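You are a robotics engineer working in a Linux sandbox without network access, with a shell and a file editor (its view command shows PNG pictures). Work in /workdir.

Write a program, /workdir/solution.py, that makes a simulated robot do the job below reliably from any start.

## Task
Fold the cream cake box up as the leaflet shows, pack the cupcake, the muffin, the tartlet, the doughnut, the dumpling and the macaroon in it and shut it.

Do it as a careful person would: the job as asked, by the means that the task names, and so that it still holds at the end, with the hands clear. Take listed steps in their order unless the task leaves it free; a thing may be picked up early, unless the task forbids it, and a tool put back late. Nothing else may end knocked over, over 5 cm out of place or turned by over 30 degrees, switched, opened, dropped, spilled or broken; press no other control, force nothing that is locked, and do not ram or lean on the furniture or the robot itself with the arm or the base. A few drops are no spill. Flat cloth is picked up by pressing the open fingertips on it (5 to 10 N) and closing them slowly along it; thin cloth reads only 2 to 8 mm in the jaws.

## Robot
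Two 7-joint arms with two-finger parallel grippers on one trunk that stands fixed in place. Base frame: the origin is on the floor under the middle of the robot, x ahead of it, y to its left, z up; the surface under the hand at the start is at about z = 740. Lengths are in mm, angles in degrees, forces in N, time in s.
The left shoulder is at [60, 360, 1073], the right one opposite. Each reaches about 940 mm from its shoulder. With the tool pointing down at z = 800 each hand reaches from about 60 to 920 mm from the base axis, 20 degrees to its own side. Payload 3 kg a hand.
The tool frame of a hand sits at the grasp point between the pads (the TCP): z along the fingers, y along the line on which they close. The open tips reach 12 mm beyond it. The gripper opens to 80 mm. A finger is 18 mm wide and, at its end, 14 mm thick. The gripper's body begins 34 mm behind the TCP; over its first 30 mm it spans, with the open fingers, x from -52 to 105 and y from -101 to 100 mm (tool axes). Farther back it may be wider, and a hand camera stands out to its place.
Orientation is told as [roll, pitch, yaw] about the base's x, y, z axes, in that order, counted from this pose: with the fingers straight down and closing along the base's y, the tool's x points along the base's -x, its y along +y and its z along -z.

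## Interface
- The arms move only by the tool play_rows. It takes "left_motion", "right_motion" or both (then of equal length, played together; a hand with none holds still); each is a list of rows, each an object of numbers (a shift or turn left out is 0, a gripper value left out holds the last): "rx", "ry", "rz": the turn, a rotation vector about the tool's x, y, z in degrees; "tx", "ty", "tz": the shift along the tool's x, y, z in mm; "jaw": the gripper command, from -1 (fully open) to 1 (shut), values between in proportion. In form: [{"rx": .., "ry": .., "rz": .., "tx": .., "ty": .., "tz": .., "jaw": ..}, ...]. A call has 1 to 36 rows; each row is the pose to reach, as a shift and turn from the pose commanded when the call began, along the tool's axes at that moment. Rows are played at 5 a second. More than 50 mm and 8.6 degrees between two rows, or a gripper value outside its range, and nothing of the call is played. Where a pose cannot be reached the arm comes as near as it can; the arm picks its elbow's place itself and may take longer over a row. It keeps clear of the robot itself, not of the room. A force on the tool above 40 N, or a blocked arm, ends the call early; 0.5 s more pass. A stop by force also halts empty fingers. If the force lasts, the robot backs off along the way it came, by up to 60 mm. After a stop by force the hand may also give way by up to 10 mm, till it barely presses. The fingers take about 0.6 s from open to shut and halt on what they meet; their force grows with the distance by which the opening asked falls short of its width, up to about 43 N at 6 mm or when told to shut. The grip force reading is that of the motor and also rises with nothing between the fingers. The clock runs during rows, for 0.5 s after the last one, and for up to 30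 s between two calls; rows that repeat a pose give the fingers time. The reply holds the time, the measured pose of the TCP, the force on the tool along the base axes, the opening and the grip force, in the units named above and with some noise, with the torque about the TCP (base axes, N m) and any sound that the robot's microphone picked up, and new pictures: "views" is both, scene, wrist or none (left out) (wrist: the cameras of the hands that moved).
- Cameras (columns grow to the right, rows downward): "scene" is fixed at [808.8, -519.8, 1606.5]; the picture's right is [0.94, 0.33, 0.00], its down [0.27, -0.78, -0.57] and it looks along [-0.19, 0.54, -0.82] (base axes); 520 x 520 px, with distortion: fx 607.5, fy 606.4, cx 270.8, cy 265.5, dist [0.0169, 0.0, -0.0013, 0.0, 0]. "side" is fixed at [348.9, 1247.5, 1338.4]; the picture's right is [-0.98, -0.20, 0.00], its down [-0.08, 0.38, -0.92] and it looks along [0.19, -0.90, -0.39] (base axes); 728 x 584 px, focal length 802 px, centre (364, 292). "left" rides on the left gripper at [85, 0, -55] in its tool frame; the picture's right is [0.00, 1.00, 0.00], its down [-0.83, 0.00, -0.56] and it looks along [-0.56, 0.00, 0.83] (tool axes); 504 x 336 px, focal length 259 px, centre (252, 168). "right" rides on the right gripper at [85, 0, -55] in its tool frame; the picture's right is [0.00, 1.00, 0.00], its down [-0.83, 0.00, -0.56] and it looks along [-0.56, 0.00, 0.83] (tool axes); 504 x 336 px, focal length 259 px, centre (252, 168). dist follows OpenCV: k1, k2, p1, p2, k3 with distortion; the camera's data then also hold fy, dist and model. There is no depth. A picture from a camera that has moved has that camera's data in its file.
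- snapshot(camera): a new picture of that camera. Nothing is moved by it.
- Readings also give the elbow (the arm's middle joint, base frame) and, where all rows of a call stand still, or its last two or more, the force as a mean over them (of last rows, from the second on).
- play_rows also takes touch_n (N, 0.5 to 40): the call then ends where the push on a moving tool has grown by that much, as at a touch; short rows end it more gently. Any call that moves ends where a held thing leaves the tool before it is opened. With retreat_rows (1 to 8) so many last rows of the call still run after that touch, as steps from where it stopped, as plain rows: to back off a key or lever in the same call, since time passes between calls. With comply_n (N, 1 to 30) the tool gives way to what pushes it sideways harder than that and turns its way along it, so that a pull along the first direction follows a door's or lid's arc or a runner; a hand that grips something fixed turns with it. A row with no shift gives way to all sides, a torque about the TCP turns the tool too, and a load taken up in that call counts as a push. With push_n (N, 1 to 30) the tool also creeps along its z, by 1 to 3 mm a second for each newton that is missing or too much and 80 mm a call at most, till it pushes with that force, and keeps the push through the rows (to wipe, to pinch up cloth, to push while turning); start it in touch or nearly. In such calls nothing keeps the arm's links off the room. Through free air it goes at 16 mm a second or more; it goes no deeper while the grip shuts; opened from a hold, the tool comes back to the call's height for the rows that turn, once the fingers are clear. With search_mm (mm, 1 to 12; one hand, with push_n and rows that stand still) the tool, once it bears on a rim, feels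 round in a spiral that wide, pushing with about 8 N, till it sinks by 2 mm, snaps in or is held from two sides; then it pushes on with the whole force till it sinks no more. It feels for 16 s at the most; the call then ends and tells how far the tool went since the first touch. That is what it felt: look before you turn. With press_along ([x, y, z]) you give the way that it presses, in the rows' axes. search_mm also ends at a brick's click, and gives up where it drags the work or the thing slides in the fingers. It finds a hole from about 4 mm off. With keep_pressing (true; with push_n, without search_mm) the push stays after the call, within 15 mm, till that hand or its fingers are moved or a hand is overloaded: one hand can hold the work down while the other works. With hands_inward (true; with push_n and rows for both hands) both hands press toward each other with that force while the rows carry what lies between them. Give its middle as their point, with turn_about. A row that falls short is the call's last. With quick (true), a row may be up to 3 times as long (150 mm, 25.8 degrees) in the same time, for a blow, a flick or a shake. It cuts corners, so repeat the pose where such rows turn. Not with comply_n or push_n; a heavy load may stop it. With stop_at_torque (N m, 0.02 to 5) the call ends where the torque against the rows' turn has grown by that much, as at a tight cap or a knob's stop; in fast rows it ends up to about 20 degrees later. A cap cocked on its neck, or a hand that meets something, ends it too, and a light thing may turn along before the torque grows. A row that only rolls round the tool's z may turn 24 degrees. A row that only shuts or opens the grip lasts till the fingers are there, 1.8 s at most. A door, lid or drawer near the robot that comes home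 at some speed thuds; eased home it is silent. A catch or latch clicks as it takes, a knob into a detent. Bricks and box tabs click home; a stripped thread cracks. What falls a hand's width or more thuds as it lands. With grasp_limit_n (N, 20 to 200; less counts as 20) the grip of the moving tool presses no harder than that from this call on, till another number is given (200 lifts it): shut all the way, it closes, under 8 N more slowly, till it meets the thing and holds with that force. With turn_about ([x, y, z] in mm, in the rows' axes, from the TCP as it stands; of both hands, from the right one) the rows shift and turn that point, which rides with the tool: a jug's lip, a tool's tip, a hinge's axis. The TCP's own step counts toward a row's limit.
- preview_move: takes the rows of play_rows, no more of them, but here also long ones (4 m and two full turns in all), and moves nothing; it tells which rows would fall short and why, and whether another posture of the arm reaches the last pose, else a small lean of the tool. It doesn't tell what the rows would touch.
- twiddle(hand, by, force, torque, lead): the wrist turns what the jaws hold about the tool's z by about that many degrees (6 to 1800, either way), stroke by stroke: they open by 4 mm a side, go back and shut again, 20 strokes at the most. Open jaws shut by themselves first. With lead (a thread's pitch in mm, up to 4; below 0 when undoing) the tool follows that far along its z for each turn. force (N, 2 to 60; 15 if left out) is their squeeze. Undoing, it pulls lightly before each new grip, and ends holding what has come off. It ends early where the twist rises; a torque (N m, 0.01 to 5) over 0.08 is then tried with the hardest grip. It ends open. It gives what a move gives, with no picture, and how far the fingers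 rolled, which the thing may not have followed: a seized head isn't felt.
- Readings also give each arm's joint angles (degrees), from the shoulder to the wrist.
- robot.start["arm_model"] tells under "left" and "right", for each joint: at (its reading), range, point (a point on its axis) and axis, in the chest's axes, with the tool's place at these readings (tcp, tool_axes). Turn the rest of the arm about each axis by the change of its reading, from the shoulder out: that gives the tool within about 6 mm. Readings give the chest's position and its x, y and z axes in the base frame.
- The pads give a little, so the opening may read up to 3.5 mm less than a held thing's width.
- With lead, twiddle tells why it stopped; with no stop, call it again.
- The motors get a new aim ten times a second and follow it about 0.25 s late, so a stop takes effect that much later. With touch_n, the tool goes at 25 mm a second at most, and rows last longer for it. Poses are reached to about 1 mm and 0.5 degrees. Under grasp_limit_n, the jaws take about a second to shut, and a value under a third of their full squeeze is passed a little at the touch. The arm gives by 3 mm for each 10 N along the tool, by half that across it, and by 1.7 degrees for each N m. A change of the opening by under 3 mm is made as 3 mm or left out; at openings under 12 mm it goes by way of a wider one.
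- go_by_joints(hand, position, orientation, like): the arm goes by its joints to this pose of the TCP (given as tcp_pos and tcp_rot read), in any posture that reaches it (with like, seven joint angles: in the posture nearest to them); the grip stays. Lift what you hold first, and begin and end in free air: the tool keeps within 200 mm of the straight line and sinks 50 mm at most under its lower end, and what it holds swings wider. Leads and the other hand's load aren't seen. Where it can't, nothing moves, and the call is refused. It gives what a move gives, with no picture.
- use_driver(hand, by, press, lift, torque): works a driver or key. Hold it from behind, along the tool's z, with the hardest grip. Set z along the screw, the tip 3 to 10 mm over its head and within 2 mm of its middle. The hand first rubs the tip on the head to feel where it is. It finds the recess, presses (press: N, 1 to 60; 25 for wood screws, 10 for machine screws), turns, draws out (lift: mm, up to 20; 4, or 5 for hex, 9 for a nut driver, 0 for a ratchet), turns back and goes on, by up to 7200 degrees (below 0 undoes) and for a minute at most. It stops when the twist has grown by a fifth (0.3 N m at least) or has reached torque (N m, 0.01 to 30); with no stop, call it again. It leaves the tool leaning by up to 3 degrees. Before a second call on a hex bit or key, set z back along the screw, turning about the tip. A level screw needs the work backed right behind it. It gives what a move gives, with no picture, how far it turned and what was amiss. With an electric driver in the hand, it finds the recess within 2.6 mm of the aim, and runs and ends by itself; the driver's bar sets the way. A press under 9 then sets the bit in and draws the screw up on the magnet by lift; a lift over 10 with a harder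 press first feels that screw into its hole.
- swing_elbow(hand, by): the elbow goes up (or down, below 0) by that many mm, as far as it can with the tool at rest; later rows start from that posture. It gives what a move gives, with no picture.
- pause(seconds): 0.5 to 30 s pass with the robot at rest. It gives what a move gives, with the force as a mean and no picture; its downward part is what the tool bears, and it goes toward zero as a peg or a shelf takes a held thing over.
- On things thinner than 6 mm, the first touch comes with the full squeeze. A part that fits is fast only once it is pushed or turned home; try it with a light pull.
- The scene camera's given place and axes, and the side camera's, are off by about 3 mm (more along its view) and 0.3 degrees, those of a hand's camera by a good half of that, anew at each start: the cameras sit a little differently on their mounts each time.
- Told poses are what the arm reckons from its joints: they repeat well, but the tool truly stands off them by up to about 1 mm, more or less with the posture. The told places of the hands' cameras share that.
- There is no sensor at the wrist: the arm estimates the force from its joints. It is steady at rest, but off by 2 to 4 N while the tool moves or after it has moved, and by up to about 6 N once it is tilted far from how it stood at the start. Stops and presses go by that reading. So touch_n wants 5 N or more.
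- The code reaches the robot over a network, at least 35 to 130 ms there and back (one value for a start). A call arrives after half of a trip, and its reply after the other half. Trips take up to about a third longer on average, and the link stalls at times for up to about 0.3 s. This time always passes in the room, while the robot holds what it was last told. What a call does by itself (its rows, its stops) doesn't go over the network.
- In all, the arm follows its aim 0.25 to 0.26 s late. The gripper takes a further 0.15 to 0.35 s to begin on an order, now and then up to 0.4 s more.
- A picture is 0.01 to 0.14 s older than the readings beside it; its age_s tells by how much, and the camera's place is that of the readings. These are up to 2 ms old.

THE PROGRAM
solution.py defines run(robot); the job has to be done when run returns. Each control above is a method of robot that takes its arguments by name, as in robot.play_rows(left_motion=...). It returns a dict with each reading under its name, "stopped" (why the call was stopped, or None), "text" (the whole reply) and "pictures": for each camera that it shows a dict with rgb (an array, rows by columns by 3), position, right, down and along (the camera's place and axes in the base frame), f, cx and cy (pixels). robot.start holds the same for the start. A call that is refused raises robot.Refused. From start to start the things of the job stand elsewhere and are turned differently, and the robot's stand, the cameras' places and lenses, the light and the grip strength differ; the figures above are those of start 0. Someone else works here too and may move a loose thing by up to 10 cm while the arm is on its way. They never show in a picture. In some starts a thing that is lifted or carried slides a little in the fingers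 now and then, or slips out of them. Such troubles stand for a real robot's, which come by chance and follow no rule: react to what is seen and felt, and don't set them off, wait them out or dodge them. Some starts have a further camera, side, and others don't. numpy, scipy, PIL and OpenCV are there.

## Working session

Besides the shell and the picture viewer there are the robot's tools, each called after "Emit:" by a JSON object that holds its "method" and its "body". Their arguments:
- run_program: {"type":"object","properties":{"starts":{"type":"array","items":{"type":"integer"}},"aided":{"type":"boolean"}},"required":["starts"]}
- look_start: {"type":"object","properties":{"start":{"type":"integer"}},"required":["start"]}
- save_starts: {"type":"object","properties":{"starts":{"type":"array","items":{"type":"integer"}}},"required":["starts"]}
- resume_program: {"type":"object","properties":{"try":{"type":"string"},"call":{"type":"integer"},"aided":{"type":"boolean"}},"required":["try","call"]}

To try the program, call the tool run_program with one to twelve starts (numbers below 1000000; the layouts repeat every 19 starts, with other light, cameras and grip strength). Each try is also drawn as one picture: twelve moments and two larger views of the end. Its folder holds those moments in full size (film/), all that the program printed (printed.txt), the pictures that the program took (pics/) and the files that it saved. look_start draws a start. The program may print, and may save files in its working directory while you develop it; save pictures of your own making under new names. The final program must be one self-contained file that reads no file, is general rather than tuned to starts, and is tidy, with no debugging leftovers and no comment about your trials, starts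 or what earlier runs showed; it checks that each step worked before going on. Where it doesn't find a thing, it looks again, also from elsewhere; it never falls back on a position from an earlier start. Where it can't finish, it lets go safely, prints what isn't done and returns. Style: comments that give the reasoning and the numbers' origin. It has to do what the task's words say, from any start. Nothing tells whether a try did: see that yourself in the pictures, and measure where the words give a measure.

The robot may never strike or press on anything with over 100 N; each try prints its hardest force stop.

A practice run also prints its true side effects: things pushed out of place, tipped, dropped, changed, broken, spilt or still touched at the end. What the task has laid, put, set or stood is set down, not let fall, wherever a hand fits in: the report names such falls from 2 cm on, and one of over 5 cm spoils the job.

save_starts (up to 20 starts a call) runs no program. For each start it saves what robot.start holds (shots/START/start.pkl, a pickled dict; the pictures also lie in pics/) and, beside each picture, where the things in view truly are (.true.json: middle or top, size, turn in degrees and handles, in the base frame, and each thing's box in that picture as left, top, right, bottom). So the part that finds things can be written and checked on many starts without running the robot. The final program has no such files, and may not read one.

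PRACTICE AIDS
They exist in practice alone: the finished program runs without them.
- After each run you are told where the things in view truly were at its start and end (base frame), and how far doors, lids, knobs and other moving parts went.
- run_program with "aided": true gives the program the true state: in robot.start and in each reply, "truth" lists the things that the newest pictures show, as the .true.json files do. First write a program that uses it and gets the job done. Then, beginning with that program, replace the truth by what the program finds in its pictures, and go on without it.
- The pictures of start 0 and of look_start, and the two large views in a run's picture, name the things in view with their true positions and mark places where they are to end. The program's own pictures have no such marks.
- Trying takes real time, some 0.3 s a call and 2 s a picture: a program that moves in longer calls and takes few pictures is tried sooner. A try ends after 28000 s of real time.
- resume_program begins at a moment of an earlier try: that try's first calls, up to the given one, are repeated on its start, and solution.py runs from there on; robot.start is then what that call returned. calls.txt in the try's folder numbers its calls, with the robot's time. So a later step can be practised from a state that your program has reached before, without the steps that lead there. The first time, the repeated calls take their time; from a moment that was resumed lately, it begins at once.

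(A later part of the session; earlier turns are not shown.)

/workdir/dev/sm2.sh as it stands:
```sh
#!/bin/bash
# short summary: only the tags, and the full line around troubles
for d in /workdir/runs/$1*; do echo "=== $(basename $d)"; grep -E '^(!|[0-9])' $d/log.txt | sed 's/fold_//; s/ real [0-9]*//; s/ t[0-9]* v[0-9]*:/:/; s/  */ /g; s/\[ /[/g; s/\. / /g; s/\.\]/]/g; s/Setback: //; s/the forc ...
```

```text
truly, at the start (base frame, mm): cream cake box middle [598.0, 219.0, 741.0], turned -15.0 degrees; cupcake middle [643.0, -127.0, 754.0], turned -86.0 degrees; cream cake box inside top [599.0, 221.0, 743.0], turned -15.0 degrees; muffin middle [463.0, -98.0, 755.0], turned 34.0 degrees; tartlet middle [564.0, -64.0, 752.0], turned 127.0 degrees; doughnut middle [584.0, -289.0, 754.0], turned -158.0 degrees; dumpling middle [439.0, -3.0, 755.0], turned -129.0 degrees; macaroon middle [531.0, -195.0, 755.0], turned 70.0 degrees; cream cake box front wall middle [572.0, 124.0, 741.0], turned to -0.0 degrees (shut 90.0, open 0.0); cream cake box left side middle [482.0, 251.0, 741.0], turned to 0.0 degrees (shut 90.0, open 0.0); cream cake box wall top middle [565.0, 100.0, 741.0], turned to -0.0 degrees (shut 90.0, open 0.0); cream cake box left front ear middle [455.0, 154.0, 741.0], turned to -0.0 degrees (shut 90.0, open 0.0); cream cake box inner wall middle [559.0, 77.0, 741.0], turned to 0.0 degrees (shut 90.0, open 0.0); cream cake box back wall middle [624.0, 314.0, 741.0], turned to -0.0 degrees (shut 90.0, open 0.0); cream cake box left back ear middle [508.0, 345.0, 741.0], turned to 0.0 degrees (shut 90.0, open 0.0); cream cake box right side middle [714.0, 187.0, 741.0], turned to 0.0 degrees (shut 90.0, open 0.0)
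truly, at the end (base frame, mm): cream cake box middle [570.0, 154.0, 741.0], turned -11.0 degrees; cupcake middle [566.0, 136.0, 757.0], turned -86.0 degrees; cream cake box inside top [570.0, 156.0, 743.0], turned -11.0 degrees; muffin middle [521.0, 197.0, 758.0], turned 34.0 degrees; tartlet middle [631.0, 174.0, 755.0], turned 127.0 degrees; doughnut middle [514.0, 142.0, 757.0], turned -158.0 degrees; dumpling middle [575.0, 189.0, 758.0], turned -129.0 degrees; macaroon middle [614.0, 126.0, 758.0], turned 70.0 degrees; cream cake box back wall middle [585.0, 230.0, 763.0], turned to 87.2 degrees (shut 90.0, open 0.0); cream cake box left back ear middle [510.0, 240.0, 763.0], turned to 89.3 degrees (shut 90.0, open 0.0); cream cake box right back ear middle [657.0, 212.0, 763.0], turned to 89.3 degrees (shut 90.0, open 0.0); cream cake box lid middle [571.0, 161.0, 782.0], turned to 95.1 degrees (shut 90.0, open 0.0); cream cake box left lid wing middle [478.0, 177.0, 765.0], turned to 89.5 degrees (shut 90.0, open 0.0); cream cake box right lid wing middle [663.0, 141.0, 765.0], turned to 91.2 degrees (shut 90.0, open 0.0); cream cake box left side middle [472.0, 173.0, 763.0], turned to 89.6 degrees (shut 90.0, open 0.0); cream cake box right side middle [667.0, 135.0, 763.0], turned to 89.6 degrees (shut 90.0, open 0.0)
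truly, parts that move: cream cake box front wall turns from 90 (shut) to 0 (open) degrees: -0 at the start, -0.1 to 90.6 on the way, 89.3 at the end; cream cake box left side turns from 90 (shut) to 0 (open) degrees: 0 at the start, 0 to 153.6 on the way, 89.6 at the end; cream cake box wall top turns from 90 (shut) to 0 (open) degrees: -0 at the start, -0 to 98.6 on the way, 87.4 at the end; cream cake box left front ear turns from 90 (shut) to 0 (open) degrees: -0 at the start, -48.2 to 127.6 on the way, 89.5 at the end; cream cake box inner wall turns from 90 (shut) to 0 (open) degrees: 0 at the start, -1.4 to 101.8 on the way, 91.7 at the end; cream cake box back wall turns from 90 (shut) to 0 (open) degrees: -0 at the start, -0.1 to 90.6 on the way, 87.2 at the end; cream cake box left back ear turns from 90 (shut) to 0 (open) degrees: 0 at the start, -48.6 to 141.1 on the way, 89.3 at the end; cream cake box right side turns from 90 (shut) to 0 (open) degrees: 0 at the start, 0 to 149 on the way, 89.6 at the end

start 245: the program ran to its end; ended at 1626 s after 990 calls; force stops 1, the hardest at 40 N; side effects: none; picture: runs/138_start245/film.png
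truly, at the start (base frame, mm): cream cake box middle [511.0, 198.0, 741.0], turned -24.0 degrees; cupcake middle [442.0, -11.0, 754.0], turned 152.0 degrees; cream cake box inside top [511.0, 200.0, 743.0], turned -24.0 degrees; muffin middle [583.0, -163.0, 755.0], turned 16.0 degrees; tartlet middle [620.0, -23.0, 752.0], turned -39.0 degrees; doughnut middle [417.0, -118.0, 754.0], turned -134.0 degrees; dumpling middle [597.0, -240.0, 755.0], turned 65.0 degrees; macaroon middle [729.0, -95.0, 755.0], turned 49.0 degrees; cream cake box left side middle [400.0, 247.0, 741.0], turned to 0.0 degrees (shut 90.0, open 0.0); cream cake box back wall middle [550.0, 288.0, 741.0], turned to -0.0 degrees (shut 90.0, open 0.0); cream cake box front wall middle [471.0, 108.0, 741.0], turned to -0.0 degrees (shut 90.0, open 0.0); cream cake box left back ear middle [439.0, 336.0, 741.0], turned to 0.0 degrees (shut 90.0, open 0.0); cream cake box wall top middle [461.0, 86.0, 741.0], turned to -0.0 degrees (shut 90.0, open 0.0); cream cake box left front ear middle [360.0, 155.0, 741.0], turned to -0.0 degrees (shut 90.0, open 0.0); cream cake box right side middle [621.0, 150.0, 741.0], turned to 0.0 degrees (shut 90.0, open 0.0); cream cake box inner wall middle [451.0, 63.0, 741.0], turned to 0.0 degrees (shut 90.0, open 0.0)
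truly, at the end (base frame, mm): cream cake box middle [500.0, 235.0, 741.0], turned 2.0 degrees; cupcake middle [498.0, 269.0, 757.0], turned 152.0 degrees; cream cake box inside top [500.0, 237.0, 743.0], turned 2.0 degrees; muffin middle [552.0, 215.0, 758.0], turned 16.0 degrees; tartlet middle [550.0, 267.0, 755.0], turned -39.0 degrees; doughnut middle [444.0, 264.0, 757.0], turned -133.0 degrees; dumpling middle [450.0, 212.0, 758.0], turned 60.0 degrees; macaroon middle [501.0, 216.0, 758.0], turned 49.0 degrees; cream cake box back wall middle [498.0, 313.0, 763.0], turned to 87.2 degrees (shut 90.0, open 0.0); cream cake box left back ear middle [423.0, 306.0, 763.0], turned to 89.3 degrees (shut 90.0, open 0.0); cream cake box right back ear middle [573.0, 311.0, 763.0], turned to 89.3 degrees (shut 90.0, open 0.0); cream cake box lid middle [500.0, 242.0, 782.0], turned to 94.8 degrees (shut 90.0, open 0.0); cream cake box left lid wing middle [406.0, 236.0, 766.0], turned to 89.9 degrees (shut 90.0, open 0.0); cream cake box right lid wing middle [595.0, 243.0, 766.0], turned to 89.2 degrees (shut 90.0, open 0.0); cream cake box left side middle [401.0, 231.0, 763.0], turned to 89.5 degrees (shut 90.0, open 0.0); cream cake box right side middle [600.0, 239.0, 763.0], turned to 89.5 degrees (shut 90.0, open 0.0)
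truly, parts that move: cream cake box left side turns from 90 (shut) to 0 (open) degrees: 0 at the start, -0.1 to 153.5 on the way, 89.5 at the end; cream cake box back wall turns from 90 (shut) to 0 (open) degrees: -0 at the start, -0.3 to 90.6 on the way, 87.2 at the end; cream cake box front wall turns from 90 (shut) to 0 (open) degrees: -0 at the start, -0.1 to 90.6 on the way, 89.3 at the end; cream cake box left back ear turns from 90 (shut) to 0 (open) degrees: 0 at the start, -55.4 to 142.3 on the way, 89.3 at the end; cream cake box wall top turns from 90 (shut) to 0 (open) degrees: -0 at the start, -0 to 98.3 on the way, 82.9 at the end; cream cake box left front ear turns from 90 (shut) to 0 (open) degrees: -0 at the start, -55.4 to 129.2 on the way, 89.5 at the end; cream cake box right side turns from 90 (shut) to 0 (open) degrees: 0 at the start, 0 to 155.7 on the way, 89.5 at the end; cream cake box inner wall turns from 90 (shut) to 0 (open) degrees: 0 at the start, -1.4 to 106.2 on the way, 96.1 at the end

start 246: the program ran to its end; ended at 1437 s after 870 calls; force stops 0; side effects: none; picture: runs/138_start246/film.png
truly, at the start (base frame, mm): cream cake box middle [466.0, 209.0, 741.0], turned -11.0 degrees; cupcake middle [643.0, 1.0, 754.0], turned 47.0 degrees; cream cake box inside top [466.0, 210.0, 743.0], turned -11.0 degrees; muffin middle [426.0, -54.0, 755.0], turned 103.0 degrees; tartlet middle [548.0, -19.0, 752.0], turned 108.0 degrees; doughnut middle [443.0, -215.0, 754.0], turned -63.0 degrees; dumpling middle [632.0, -198.0, 755.0], turned 158.0 degrees; macaroon middle [546.0, -210.0, 755.0], turned -178.0 degrees; cream cake box right side middle [584.0, 186.0, 741.0], turned to 0.0 degrees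 (shut 90.0, open 0.0); cream cake box right back ear middle [602.0, 282.0, 741.0], turned to 0.0 degrees (shut 90.0, open 0.0); cream cake box right front ear middle [565.0, 87.0, 741.0], turned to -0.0 degrees (shut 90.0, open 0.0); leaflet middle [851.0, 203.0, 873.0], turned -107.0 degrees; cream cake box back wall middle [484.0, 305.0, 741.0], turned to -0.0 degrees (shut 90.0, open 0.0); cream cake box front wall middle [447.0, 112.0, 741.0], turned to -0.0 degrees (shut 90.0, open 0.0); cream cake box right lid wing middle [611.0, 378.0, 741.0], turned to 0.0 degrees (shut 90.0, open 0.0); cream cake box wall top middle [442.0, 88.0, 741.0], turned to -0.0 degrees (shut 90.0, open 0.0)
truly, at the end (base frame, mm): cream cake box middle [495.0, 240.0, 741.0], turned -4.0 degrees; cupcake middle [547.0, 266.0, 757.0], turned 16.0 degrees; cream cake box inside top [495.0, 242.0, 743.0], turned -4.0 degrees; muffin middle [446.0, 276.0, 758.0], turned 102.0 degrees; tartlet middle [498.0, 272.0, 755.0], turned 108.0 degrees; doughnut middle [548.0, 214.0, 757.0], turned -64.0 degrees; dumpling middle [440.0, 224.0, 758.0], turned 158.0 degrees; macaroon middle [495.0, 221.0, 758.0], turned -178.0 degrees; cream cake box back wall middle [500.0, 318.0, 763.0], turned to 87.1 degrees (shut 90.0, open 0.0); cream cake box left back ear middle [425.0, 319.0, 763.0], turned to 89.3 degrees (shut 90.0, open 0.0); cream cake box right back ear middle [574.0, 309.0, 763.0], turned to 89.3 degrees (shut 90.0, open 0.0); cream cake box lid middle [495.0, 247.0, 783.0], turned to 93.9 degrees (shut 90.0, open 0.0); cream cake box left lid wing middle [401.0, 251.0, 767.0], turned to 90.0 degrees (shut 90.0, open 0.0); cream cake box right lid wing middle [590.0, 239.0, 767.0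], turned to 88.0 degrees (shut 90.0, open 0.0); cream cake box left side middle [396.0, 247.0, 763.0], turned to 89.3 degrees (shut 90.0, open 0.0); cream cake box right side middle [594.0, 234.0, 763.0], turned to 89.3 degrees (shut 90.0, open 0.0)
truly, parts that move: cream cake box right side turns from 90 (shut) to 0 (open) degrees: 0 at the start, 0 to 150.2 on the way, 89.3 at the end; cream cake box right back ear turns from 90 (shut) to 0 (open) degrees: 0 at the start, -18 to 140.3 on the way, 89.3 at the end; cream cake box right front ear turns from 90 (shut) to 0 (open) degrees: -0 at the start, -42.8 to 129.3 on the way, 89.5 at the end; cream cake box back wall turns from 90 (shut) to 0 (open) degrees: -0 at the start, -0.1 to 90.6 on the way, 87.1 at the end; cream cake box front wall turns from 90 (shut) to 0 (open) degrees: -0 at the start, -0.1 to 90.6 on the way, 89.3 at the end; cream cake box right lid wing turns from 90 (shut) to 0 (open) degrees: 0 at the start, 0 to 158.4 on the way, 88 at the end; cream cake box wall top turns from 90 (shut) to 0 (open) degrees: -0 at the start, -0 to 98.6 on the way, 87 at the end; cream cake box left back ear turns from 90 (shut) to 0 (open) degrees: 0 at the start, -60.1 to 140 on the way, 89.3 at the end
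```

```bash
cd /workdir && dev/sm2.sh 138 200 2>&1 | head -80
```

```text
=== 138_start229
! survey [552.3 117.5] -9.0 6 |1 slide : moved [-17 16 4]|2 RS=17|3 RS=30|! a pose was out of reach|4 LS=15|! a pose was out of reach|5 LS=19 moved [12 1 1]|6 RS=87|7 LS=90|8 LS=85 LFE=75|9 RS=83 RFE=74|10 LBE=78|11 RBE=76|12 front : FW=4 WT=-7 moved [-2 -3 -0]|13 front :|14 front : FW=15 WT=2 IW=7|15 front : LOCKED|16 BW=9|17 BW=3 LLW=42|18 LLW=93|19 BW=11 lid=0|20 BW=4 lid=-2 RLW=38|21 RLW=93|22 LF=48|23 raise_lid : BW=24 lid=-8 ANG ERR {lid: (-8, -0.9)}|24 raise_lid : BW=38 lid=-0|25  5+1|26  4+2|27  3+3|28  2+4|29  1+5|! the pastry has been moved|30  1+5|31  0+6|32 raise_lid : BW=43 lid=26 ANG ERR {lid: (26, 21.0)}|! the box seems to have been moved|33 shut_lid : ANG ERR {lid: (26, 21.0)}|34 shut_lid : BW=88 lid=91 LF=85 ANG ERR {RBE: (76, 89.4), LBE: (78, 89.4), lid: (91, 95.1)}
=== 138_start231
! survey [698.8 168.8] -16.4 6 |1 slide : moved [-49 -0 2]|2 RS=16|3 RS=33|4 LS=15|5 LS=34|6 RS=86|7 LS=89|8 LS=84 LFE=74|9 RS=82 RFE=72|10 LBE=78|11 RBE=78|! stop 8 (left hand): 40 N|12 front : FW=3 WT=-6|13 front :|14 front : FW=16 WT=-1 IW=7|15 front : LOCKED|16 slide : moved [5 -76 5]|17 BW=8|18 BW=2 LLW=42|19 LLW=94|20 RLW=41|21 RLW=92|22 LF=47 POSE ERR [-0.5 -2.9 -0.3] tilt 0|23 raise_lid : BW=20|24 raise_lid : BW=36 lid=2|25  5+1|26  4+2|27  3+3|28  2+4|29  1+5|30  0+6|31 raise_lid : BW=44 lid=25|32 shut_lid : BW=88 lid=91 LF=85 moved [0 -4 -0]
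=== 138_start233
! survey [465.1 130.9] -8.0 6 |1 slide : moved [-3 35 -0]|2 RS=21|3 LS=15|4 LS=33|5 RS=87|6 LS=90|7 LS=86 LFE=75|8 RS=81 RFE=72|9 LBE=78|10 RBE=76|! stop 10 (left hand): 40 N|11 front : FW=3|12 front : |13 front : FW=17 WT=3|14 front : LOCKED|15 slide : moved [-26 70 -1]|16 BW=8|17 BW=3 LLW=41|18 LLW=97|19 RLW=36|20 RLW=91|21 LF=49|22 raise_lid : BW=18|23 raise_lid : BW=34|24  5+1|25  4+2|26  3+3|27  2+4|28  1+5|29  0+6|30 raise_lid : BW=44 lid=24|31 shut_lid : BW=88 lid=91 LF=85 moved [1 -5 -0]
=== 138_start234
! survey [500.9 269.5] -21.8 6 |1 slide : moved [-3 -2 12]|2 RS=10|3 RS=31|4 LS=17|5 LS=33|! stop 34 (left hand): 99 N|6 RS=43 moved [-26 5 -4]|7 RS=87|8 LS=90|9 LS=85 LFE=72|10 RS=84 RFE=72|11 LBE=78|12 RBE=76|! stop 9 (left hand): 40 N|13 front : WT=-4|! stop 9 (left hand): 40 N|14 front : |! stop 9 (left hand): 40 N|15 front : |! a pose was out of reach|16 front : |! a pose was out of reach|! Looking again: stop 5 (left hand): 40 N|17 front : FW=12 WT=-1 moved [-0 20 0]|18 front : LOCKED|19 slide : moved [50 -84 11]|20 BW=8|! no room at the left lid wing|21 moved [-15 19 -6]|22 BW=3 LLW=40|23 LLW=95|24 BW=10|25 BW=3 RLW=39|26 RLW=94|27 lid=-3 LF=50|28 raise_lid : BW=21 ANG ERR {LLW: (95, 90.0)}|29 raise_lid : BW=37 lid=1 ANG ERR {LLW: (95, 90.0)}|30  5+1 ANG ERR {LLW: (95, 90.0)}|! the pastry has been moved|31  5+1 ANG ERR {LLW: (95, 90.0)}|32  4+2 ANG ERR {LLW: (95, 90.0)}|33  3+3 ANG ERR {LLW: (95, 90.0)}|34  2+4 ANG ERR {LLW: (95, 90.0)}|35  2+4 ANG ERR {LLW: (95, 90.0)}|36  1+5 ANG ERR {LLW: (95, 90.0)}|37  0+6 ANG ERR {LLW: (95, 90.0)}|38 raise_lid : BW=44 lid=24 ANG ERR {LLW: (95, 90.0)}|39 shut_lid : BW=88 lid=91 LF=85 ANG ERR {LBE: (78, 89.5), RBE: (76, 89.5), lid: (91, 95.4), LLW: (95, 90.0)}
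=== 138_start235
! survey [523.3 244.3] 43.2 6 |1 slide : moved [13 61 -30]|! stop 35 (left hand): 40 N|2 slide : moved [-12 -9 -12]|! stop 28 (left hand): 40 N|3 slide : moved [4 -4 -2]|4 RS=19|5 LS=8|6 LS=30|7 RS=86|8 LS=91|9 LS=86 LFE=75|10 RS=80 RFE=75|11 LBE=78|12 RBE=80|13 front : FW=6 WT=-4|14 front : FW=13 WT=5 IW=9|15 front : LOCKED|16 slide : moved [4 -56 -0]|17 BW=9|18 BW=3 LLW=41|19 LLW=93|20 RLW=37|21 RLW=92|22 BW=4 lid=-2 LF=49|23 raise_lid : BW=26 lid=-9 ANG ERR {lid: (-9, -0.3), LLW: (93, 89.3)}|24 raise_lid : BW=39 lid=-1 ANG ERR {LLW: (93, 89.3)}|! the pastry has been moved|25 pack_one : ANG ERR {LLW: (93, 89.3)}|26  5+1 ANG ERR {LLW: (93, 89.3)}|27  4+2 ANG ERR {LLW: (93, 89.3)}|28  3+3 ANG ERR {LLW: (93, 89.3)}|29  2+4 ANG ERR {LLW: (93, 89.3)}|30  1+5 ANG ERR {LLW: (93, 89.3)}|31  0+6 ANG ERR {LLW: (93, 89.3)}|32 raise_lid : BW=45 lid=23 ANG ERR {LLW: (93, 89.3)}|33 shut_lid : BW=88 lid=91 LF=85 ANG ERR {LBE: (78, 89.4), RBE: (80, 89.4), lid: (91, 95.1), LLW: (93, 89.3)}
=== 138_start237
! survey [586 300] 24.3 6 |1 slide : moved [-32 14 -15]|2 slide : moved [14 16 -5]|3 RS=18|4 LS=20|5 RS=87|6 LS=89|7 LS=84 LFE=72|! no room at the right front ear|8 moved [-30 3 -5]|9 RS=82 RFE=70|10 LBE=78|11 RBE=78|! stop 10 (left hand): 40 N|12 front : FW=6 WT=-7 moved [-0 -4 -0]|! no room at the front wall|13 front : moved [1 37 -0]|! no room at the front wall|14 front : moved [25 -46 -5]|! no room at the front wall|15 front : moved [10 18 5]|! no room at the front wall|16 front : moved [2 -37 -1]|17 front : FW=21 WT=-4|! no room at the front wall|18 front : moved [-30 17 -1]|19 front : LOCKED|20 slide : moved [5 -74 -1]|21 BW=8|22 BW=3 LLW=38|23 LLW=96|24 BW=9 lid=3|25 BW=2 RLW=38|26 RLW=94|27 LF=49|28 raise_lid : BW=21 ANG ERR {LLW: (96, 90.0)}|29 raise_lid : BW=35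 lid=3 ANG ERR {LLW: (96, 90.0)}|30  5+0 ANG ERR {LLW: (96, 90.0)} FOOD ERR [(macaroon, 224)]|! the pastry cannot be set down there|31  4+1 ANG ERR {LLW: (96, 90.0)} FOOD ERR [(macaroon, 106)]|! the pastry cannot be set down there|32  3+2 ANG ERR {LLW: (96, 90.0)} FOOD ERR [(macaroon, 59)]|! the pastry cannot be set down there|33  2+2 ANG ERR {LLW: (96, 90.0)} FOOD ERR [(dumpling, 39), (macaroon, 63)]|! the place in the box is taken|34  2+2 ANG ERR {LLW: (96, 90.0)} FOOD ERR [(dumpling, 44), (macaroon, 77)]|! the pastry cannot be set down there|35 pack_one : moved [-4 7 0] food 2+2 POSE ERR [-0.2 5.2 0.2] tilt 0 ANG ERR {LLW: (96, 90.0)} FOOD ERR [(dumpling, 41), (macaroon, 77)]|! the pastry cannot be set down there|36 pack_one : moved [3 5 2] food 2+2 POSE ERR [0 7 -0.1] tilt 0 ANG ERR {LLW: (96, 90.0)} FOOD ERR [(dumpling, 44), (macaroon, 78)]|! the pastry cannot be set down there|37 pack_one : moved [1 -6 0] food 2+2 ANG ERR {LLW: (96, 90.0)} FOOD ERR [(dumpling, 43), (macaroon, 80)]|! the pastry cannot be set down there|38  2+2 ANG ERR {LLW: (96, 90.0)} FOOD ERR [(cupcake, 74), (dumpling, 48)]|! the pastry cannot be set down there|39  2+1 ANG ERR {LLW: (96, 90.0)} FOOD ERR [(cupcake, 154), (dumpling, 145), (macaroon, 103)]|! the place in the box is taken|40  2+1 ANG ERR {LLW: (96, 90.0)} FOOD ERR [(cupcake, 154), (dumpling, 145), (macaroon, 103)]|! the place in the box is taken|41  2+2 ANG ERR {LLW: (96, 90.0)} FOOD ERR [(cupcake, 75), (dumpling, 49)]|! the pastry cannot be set down there|42  2+2 ANG ERR {LLW: (96, 90.0)} FOOD ERR [(cupcake, 77), (dumpling, 48)]|! the pastry cannot be set down there|43  1+3 ANG ERR {LLW: (96, 90.0)} FOOD ERR [(cupcake, 85), (dumpling, 46)]|! the pastry cannot be set down there|44 pack_one : moved [9 -14 -4] food 1+3 ANG ERR {LLW: (96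, 90.0)} FOOD ERR [(cupcake, 91), (dumpling, 45)]|! the pastry has been moved|45  1+3 ANG ERR {LLW: (96, 90.0)} FOOD ERR [(cupcake, 90), (dumpling, 45)]|! the pastry has been moved|46  1+3 ANG ERR {LLW: (96, 90.0)} FOOD ERR [(cupcake, 91), (dumpling, 46)]|! the pastry has been moved|47  1+3 ANG ERR {LLW: (96, 90.0)} FOOD ERR [(cupcake, 91), (dumpling, 46)]|! UNFINISHED some pastries are not in the box
=== 138_start239
! survey [643.5 215.5] -1.4 6 |1 RS=12|2 RS=31|3 LS=21|4 RS=88|5 LS=85|6 LS=82 LFE=72|! no room at the right front ear|7 moved [-19 36 -12]|8 RS=84 RFE=72|9 LBE=78|10 RBE=78|11 front : FW=3 WT=-3|12 front : FW=18 WT=-1|13 front : LOCKED POSE ERR [-2.9 -1.7 -0.5] tilt 0|14 slide : moved [23 -89 6]|15 BW=9|16 BW=3 LLW=39|17 LLW=93|18 BW=10|19 BW=3 RLW=38|20 RLW=91|21 LF=47|22 raise_lid : BW=21|23 raise_lid : BW=37|24  5+1|25  4+2|26  3+3|27  2+4|28  1+5|29  0+6|30 raise_lid : BW=43 lid=26 ANG ERR {lid: (26, 21.5)}|31 shut_lid : BW=88 lid=91 LF=85 moved [0 -6 0]
=== 138_start242
! survey [567.1 171.4] 3.2 6 |1 slide : moved [-13 38 -5]|2 RS=16|3 RS=29|4 LS=15|! stop 5 (right hand): 40 N|5 moved [5 -0 -0]|6 LS=36|7 RS=88|8 LS=90|9 LS=84 LFE=74|10 RS=83 RFE=74|11 LBE=78|12 RBE=76|13 front : FW=5 WT=-4|14 front : FW=17 WT=5|15 front : LOCKED|16 BW=8|17 BW=3 LLW=41|18 LLW=95|19 BW=10|20 BW=4 RLW=35|21 RLW=93|22 LF=48|23 raise_lid : BW=19 ANG ERR {LLW: (95, 89.9)}|24 raise_lid : BW=33 lid=2 ANG ERR {LLW: (95, 89.9)}|25  5+1 ANG ERR {LLW: (95, 89.9)}|26  4+2 ANG ERR {LLW: (95, 89.9)}|27  3+3 ANG ERR {LLW: (95, 89.9)}|28  2+4 ANG ERR {LLW: (95, 89.9)}|29  1+5 ANG ERR {LLW: (95, 89.9)}|30  0+6 ANG ERR {LLW: (95, 89.9)}|31 raise_lid : BW=42 lid=26 ANG ERR {lid: (26, 21.3), LLW: (95, 89.9)}|32 shut_lid : BW=88 lid=91 LF=85 ANG ERR {LBE: (78, 89.5), RBE: (76, 89.5), lid: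 (91, 95.4), LLW: (95, 89.9)}
=== 138_start243
! survey [576.7 131.2] -3.8 6 |1 slide : moved [-48 32 -2]|2 RS=19|! a pose was out of reach|3 LS=18|4 RS=87|5 LS=89|6 LS=84 LFE=75|7 RS=82 RFE=74|8 LBE=80|9 RBE=78|10 front : FW=6 WT=-9 moved [-2 -3 -0]|11 front : FW=15 IW=19 ANG ERR {IW: (19, 0.1), WT: (-10, 15.6), FW: (15, 10.0)}|12 front : LOCKED|13 BW=7|14 BW=3 LLW=42|15 LLW=94|16 RLW=37|17 RLW=94|18 LF=48|19 raise_lid : BW=22 ANG ERR {lid: (-5, -0.5)}|20 raise_lid : BW=38 lid=-1|21  5+1|22  4+2|23  3+3|24  2+4|25  1+5|26  0+6|27 raise_lid : BW=45 lid=22|! stop 2 (left hand): 40 N|28 shut_lid : lid=41 LF=62 moved [2 4 0]|29 shut_lid : BW=88 lid=91 LF=85 moved [0 3 0] ANG ERR {LBE: (80, 89.5), RBE: (78, 89.4), lid: (91, 95.4)}
=== 138_start244
! survey [598 218.4] -15.4 6 |1 RS=17|2 RS=32|3 LS=18|4 RS=87|5 LS=89|6 LS=84 LFE=72|7 RS=82 RFE=70|8 LBE=78|9 RBE=78|10 front : WT=-3|11 front : FW=14 WT=4 IW=4|12 front : LOCKED|13 slide : moved [-14 -63 5]|14 BW=7|15 BW=3 LLW=42|16 LLW=91|17 BW=10 lid=1|18 BW=3 RLW=41|19 RLW=93|20 LF=48|21 raise_lid : BW=19|22 raise_lid : BW=32|23  5+1|24  4+2|25  3+3|26  2+4|27  1+5|28  0+6|29 raise_lid : BW=44 lid=24|30 shut_lid : BW=88 lid=91 LF=85 moved [1 -4 0] ANG ERR {LBE: (78, 89.3), RBE: (78, 89.3), lid: (91, 95.1)}
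=== 138_start245
! survey [509.6 197.7] -23.5 6 |1 slide : moved [-17 24 7]|2 RS=13|3 RS=33|4 LS=18|5 RS=91|6 LS=90|7 LS=85 LFE=74|! stop 8 (left hand): 40 N|8 |9 RS=85 RFE=72|10 LBE=80|11 RBE=76|! no room at the front wall|12 front : moved [7 41 17]|! no room at the front wall|13 front : moved [-18 -19 4]|14 front : FW=8 WT=-10 moved [-1 -3 -0]|15 front : FW=14 WT=-1 IW=14 ANG ERR {IW: (14, 0.2), WT: (-1, 17.7)}|16 front : LOCKED|17 BW=8|18 BW=3 LLW=41|19 LLW=97|20 RLW=38|21 RLW=90|22 LF=50|23 raise_lid : BW=20 ANG ERR {LLW: (97, 90.0)}|24 raise_lid : BW=35 lid=2 ANG ERR {LLW: (97, 90.0)}|25  5+1 ANG ERR {LLW: (97, 90.0)}|26  4+2 ANG ERR {LLW: (97, 90.0)}|27  3+3 ANG ERR {LLW: (97, 90.0)}|28  2+4 ANG ERR {LLW: (97, 90.0)}|29  1+5 ANG ERR {LLW: (97, 90.0)}|! the pastry has been moved|30  1+5 ANG ERR {LLW: (97, 90.0)}|31  0+6 ANG ERR {LLW: (97, 90.0)}|32 raise_lid : BW=44 lid=24 ANG ERR {LLW: (97, 90.0)}|33 shut_lid : BW=88 lid=91 LF=85 ANG ERR {LBE: (80, 89.3), RBE: (76, 89.3), LLW: (97, 89.9)}
=== 138_start246
! survey [466.4 208.8] -10.8 6 |1 slide : moved [12 21 5]|2 RS=11|3 RS=33|4 LS=11|5 LS=30|6 RS=87|7 LS=91|8 LS=86 LFE=74|9 RS=82 RFE=72|! no room at the left back ear|10 moved [12 20 4]|11 LBE=80|12 RBE=76|13 front : FW=6 WT=-8 IW=-3|14 front : FW=16 WT=0 IW=1|15 front : LOCKED|16 BW=7|17 BW=2 LLW=40|18 LLW=94|19 RLW=42|20 RLW=92|21 LF=48|22 raise_lid : BW=23 lid=-8 ANG ERR {lid: (-8, -0.7), LLW: (94, 90.0), RLW: (92, 88.1)}|23 raise_lid : BW=37 lid=1 ANG ERR {LLW: (94, 90.0), RLW: (92, 88.1)}|24  5+1 ANG ERR {LLW: (94, 90.0), RLW: (92, 88.1)}|25  4+2 ANG ERR {LLW: (94, 90.0), RLW: (92, 88.1)}|26  3+3 ANG ERR {LLW: (94, 90.0), RLW: (92, 88.1)}|27  2+4 ANG ERR {LLW: (94, 90.0), RLW: (92, 88.1)}|28  1+5 ANG ERR {LLW: (94, 90.0), RLW: (92, 88.1)}|29  0+6 ANG ERR {LLW: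 (94, 90.0), RLW: (92, 88.1)}|30 raise_lid : BW=44 lid=25 ANG ERR {LLW: (94, 90.0), RLW: (92, 88.1)}|31 shut_lid : BW=88 lid=92 LF=85 ANG ERR {LBE: (80, 89.3), RBE: (76, 89.3), LLW: (94, 90.0), RLW: (92, 88.0)}
```

```bash
cd /workdir; ls src dev; wc src/*
```

```text
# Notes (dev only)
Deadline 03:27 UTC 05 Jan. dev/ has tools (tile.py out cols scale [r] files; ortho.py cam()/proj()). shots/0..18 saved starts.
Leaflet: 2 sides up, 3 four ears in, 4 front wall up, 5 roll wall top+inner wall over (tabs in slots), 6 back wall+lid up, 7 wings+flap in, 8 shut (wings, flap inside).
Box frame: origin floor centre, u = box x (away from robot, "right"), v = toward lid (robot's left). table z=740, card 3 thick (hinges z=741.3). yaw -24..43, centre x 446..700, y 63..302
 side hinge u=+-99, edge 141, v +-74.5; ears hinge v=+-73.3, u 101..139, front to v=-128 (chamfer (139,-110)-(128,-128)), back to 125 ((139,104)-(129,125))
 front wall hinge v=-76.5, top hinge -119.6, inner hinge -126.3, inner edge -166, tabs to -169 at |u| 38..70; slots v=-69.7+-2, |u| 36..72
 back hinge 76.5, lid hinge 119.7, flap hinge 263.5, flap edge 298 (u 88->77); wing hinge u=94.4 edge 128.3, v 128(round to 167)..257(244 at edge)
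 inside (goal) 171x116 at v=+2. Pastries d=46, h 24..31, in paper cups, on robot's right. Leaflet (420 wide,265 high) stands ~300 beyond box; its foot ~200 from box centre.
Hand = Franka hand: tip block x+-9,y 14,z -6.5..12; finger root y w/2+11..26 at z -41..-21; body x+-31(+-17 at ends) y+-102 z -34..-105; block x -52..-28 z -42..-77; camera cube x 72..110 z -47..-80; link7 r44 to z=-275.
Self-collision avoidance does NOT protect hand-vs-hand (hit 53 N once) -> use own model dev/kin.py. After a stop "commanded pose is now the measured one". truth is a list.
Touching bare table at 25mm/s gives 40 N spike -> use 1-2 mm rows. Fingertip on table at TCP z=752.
Top view (dev/top.py): leaflet can be 45 mm from right side; pastries 10 mm from front tabs or beside right side (start 2); table edge 0-120 mm from left side.
When a row falls short (self-collision margin ~42 mm in my sphere model) commanded pose becomes the reached one.
Exp: closed finger x-face pushing edge 8N + lift => slips (only 3 deg). Blank creeps under one-point hold.
Right arm reach (vertical tool) ~800 from its shoulder (60,-360): often can't reach far/back part of box -> prefer ONE-hand methods.
dev:
a.png
again.py
b.png
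c.png
crop.py
curl.py
dry.py
dry2_old.py
e.py
e1.py
e2.py
e3.py
e4.py
e5.py
e6.py
e7.py
ed.py
exp.py
feas.py
final.sh
food.py
go.sh
harness.py
kin.py
lg.sh
lib.py
lib0.py
mk.py
mk.sh
mk12.py
mk9.sh
mont.png
mont.py
multi.py
ortho.py
over.py
plans.py
prev.pkl
rr.py
sm.sh
sm2.sh
src_ctx10
src_ctx11
src_ctx4
src_ctx6
src_ctx9
src_diag
stops.py
strokes.py
t.py
t1.py
t2.py
t3.py
t4.py
tile.py
top.py
why.py
x1.py
x10.py
x11.py
x12.py
x13.py
x14.py
x15.py
x16.py
x17.py
x18.py
x19.py
x2.py
x20.py
x21.py
x22.py
x23.py
x24.py
x25.py
x26.py
x3.py
x4.py
x5.py
x6.py
x7.py
x8.py
x9.py
y1.py
y10.py
y11.py
y2.py
y3.py
y4.py
y5.py
y6.py
y7.py
y8.py
y9.py

src:
a_head.py
b_box.py
c_arm.py
d_sight.py
e_plan.py
f_look.py
g_fold.py
h_pack.py
i_shut.py
j_job.py
z_run.py
    62    212   1484 src/a_head.py
    98    609   4504 src/b_box.py
   247   1667  12738 src/c_arm.py
   280   2056  15879 src/d_sight.py
   168   1119   8917 src/e_plan.py
   147    895   7826 src/f_look.py
   513   4374  31181 src/g_fold.py
   140    965   7915 src/h_pack.py
   102    868   6273 src/i_shut.py
    73    423   3598 src/j_job.py
    14     62    540 src/z_run.py
  1844  13250 100855 total
```

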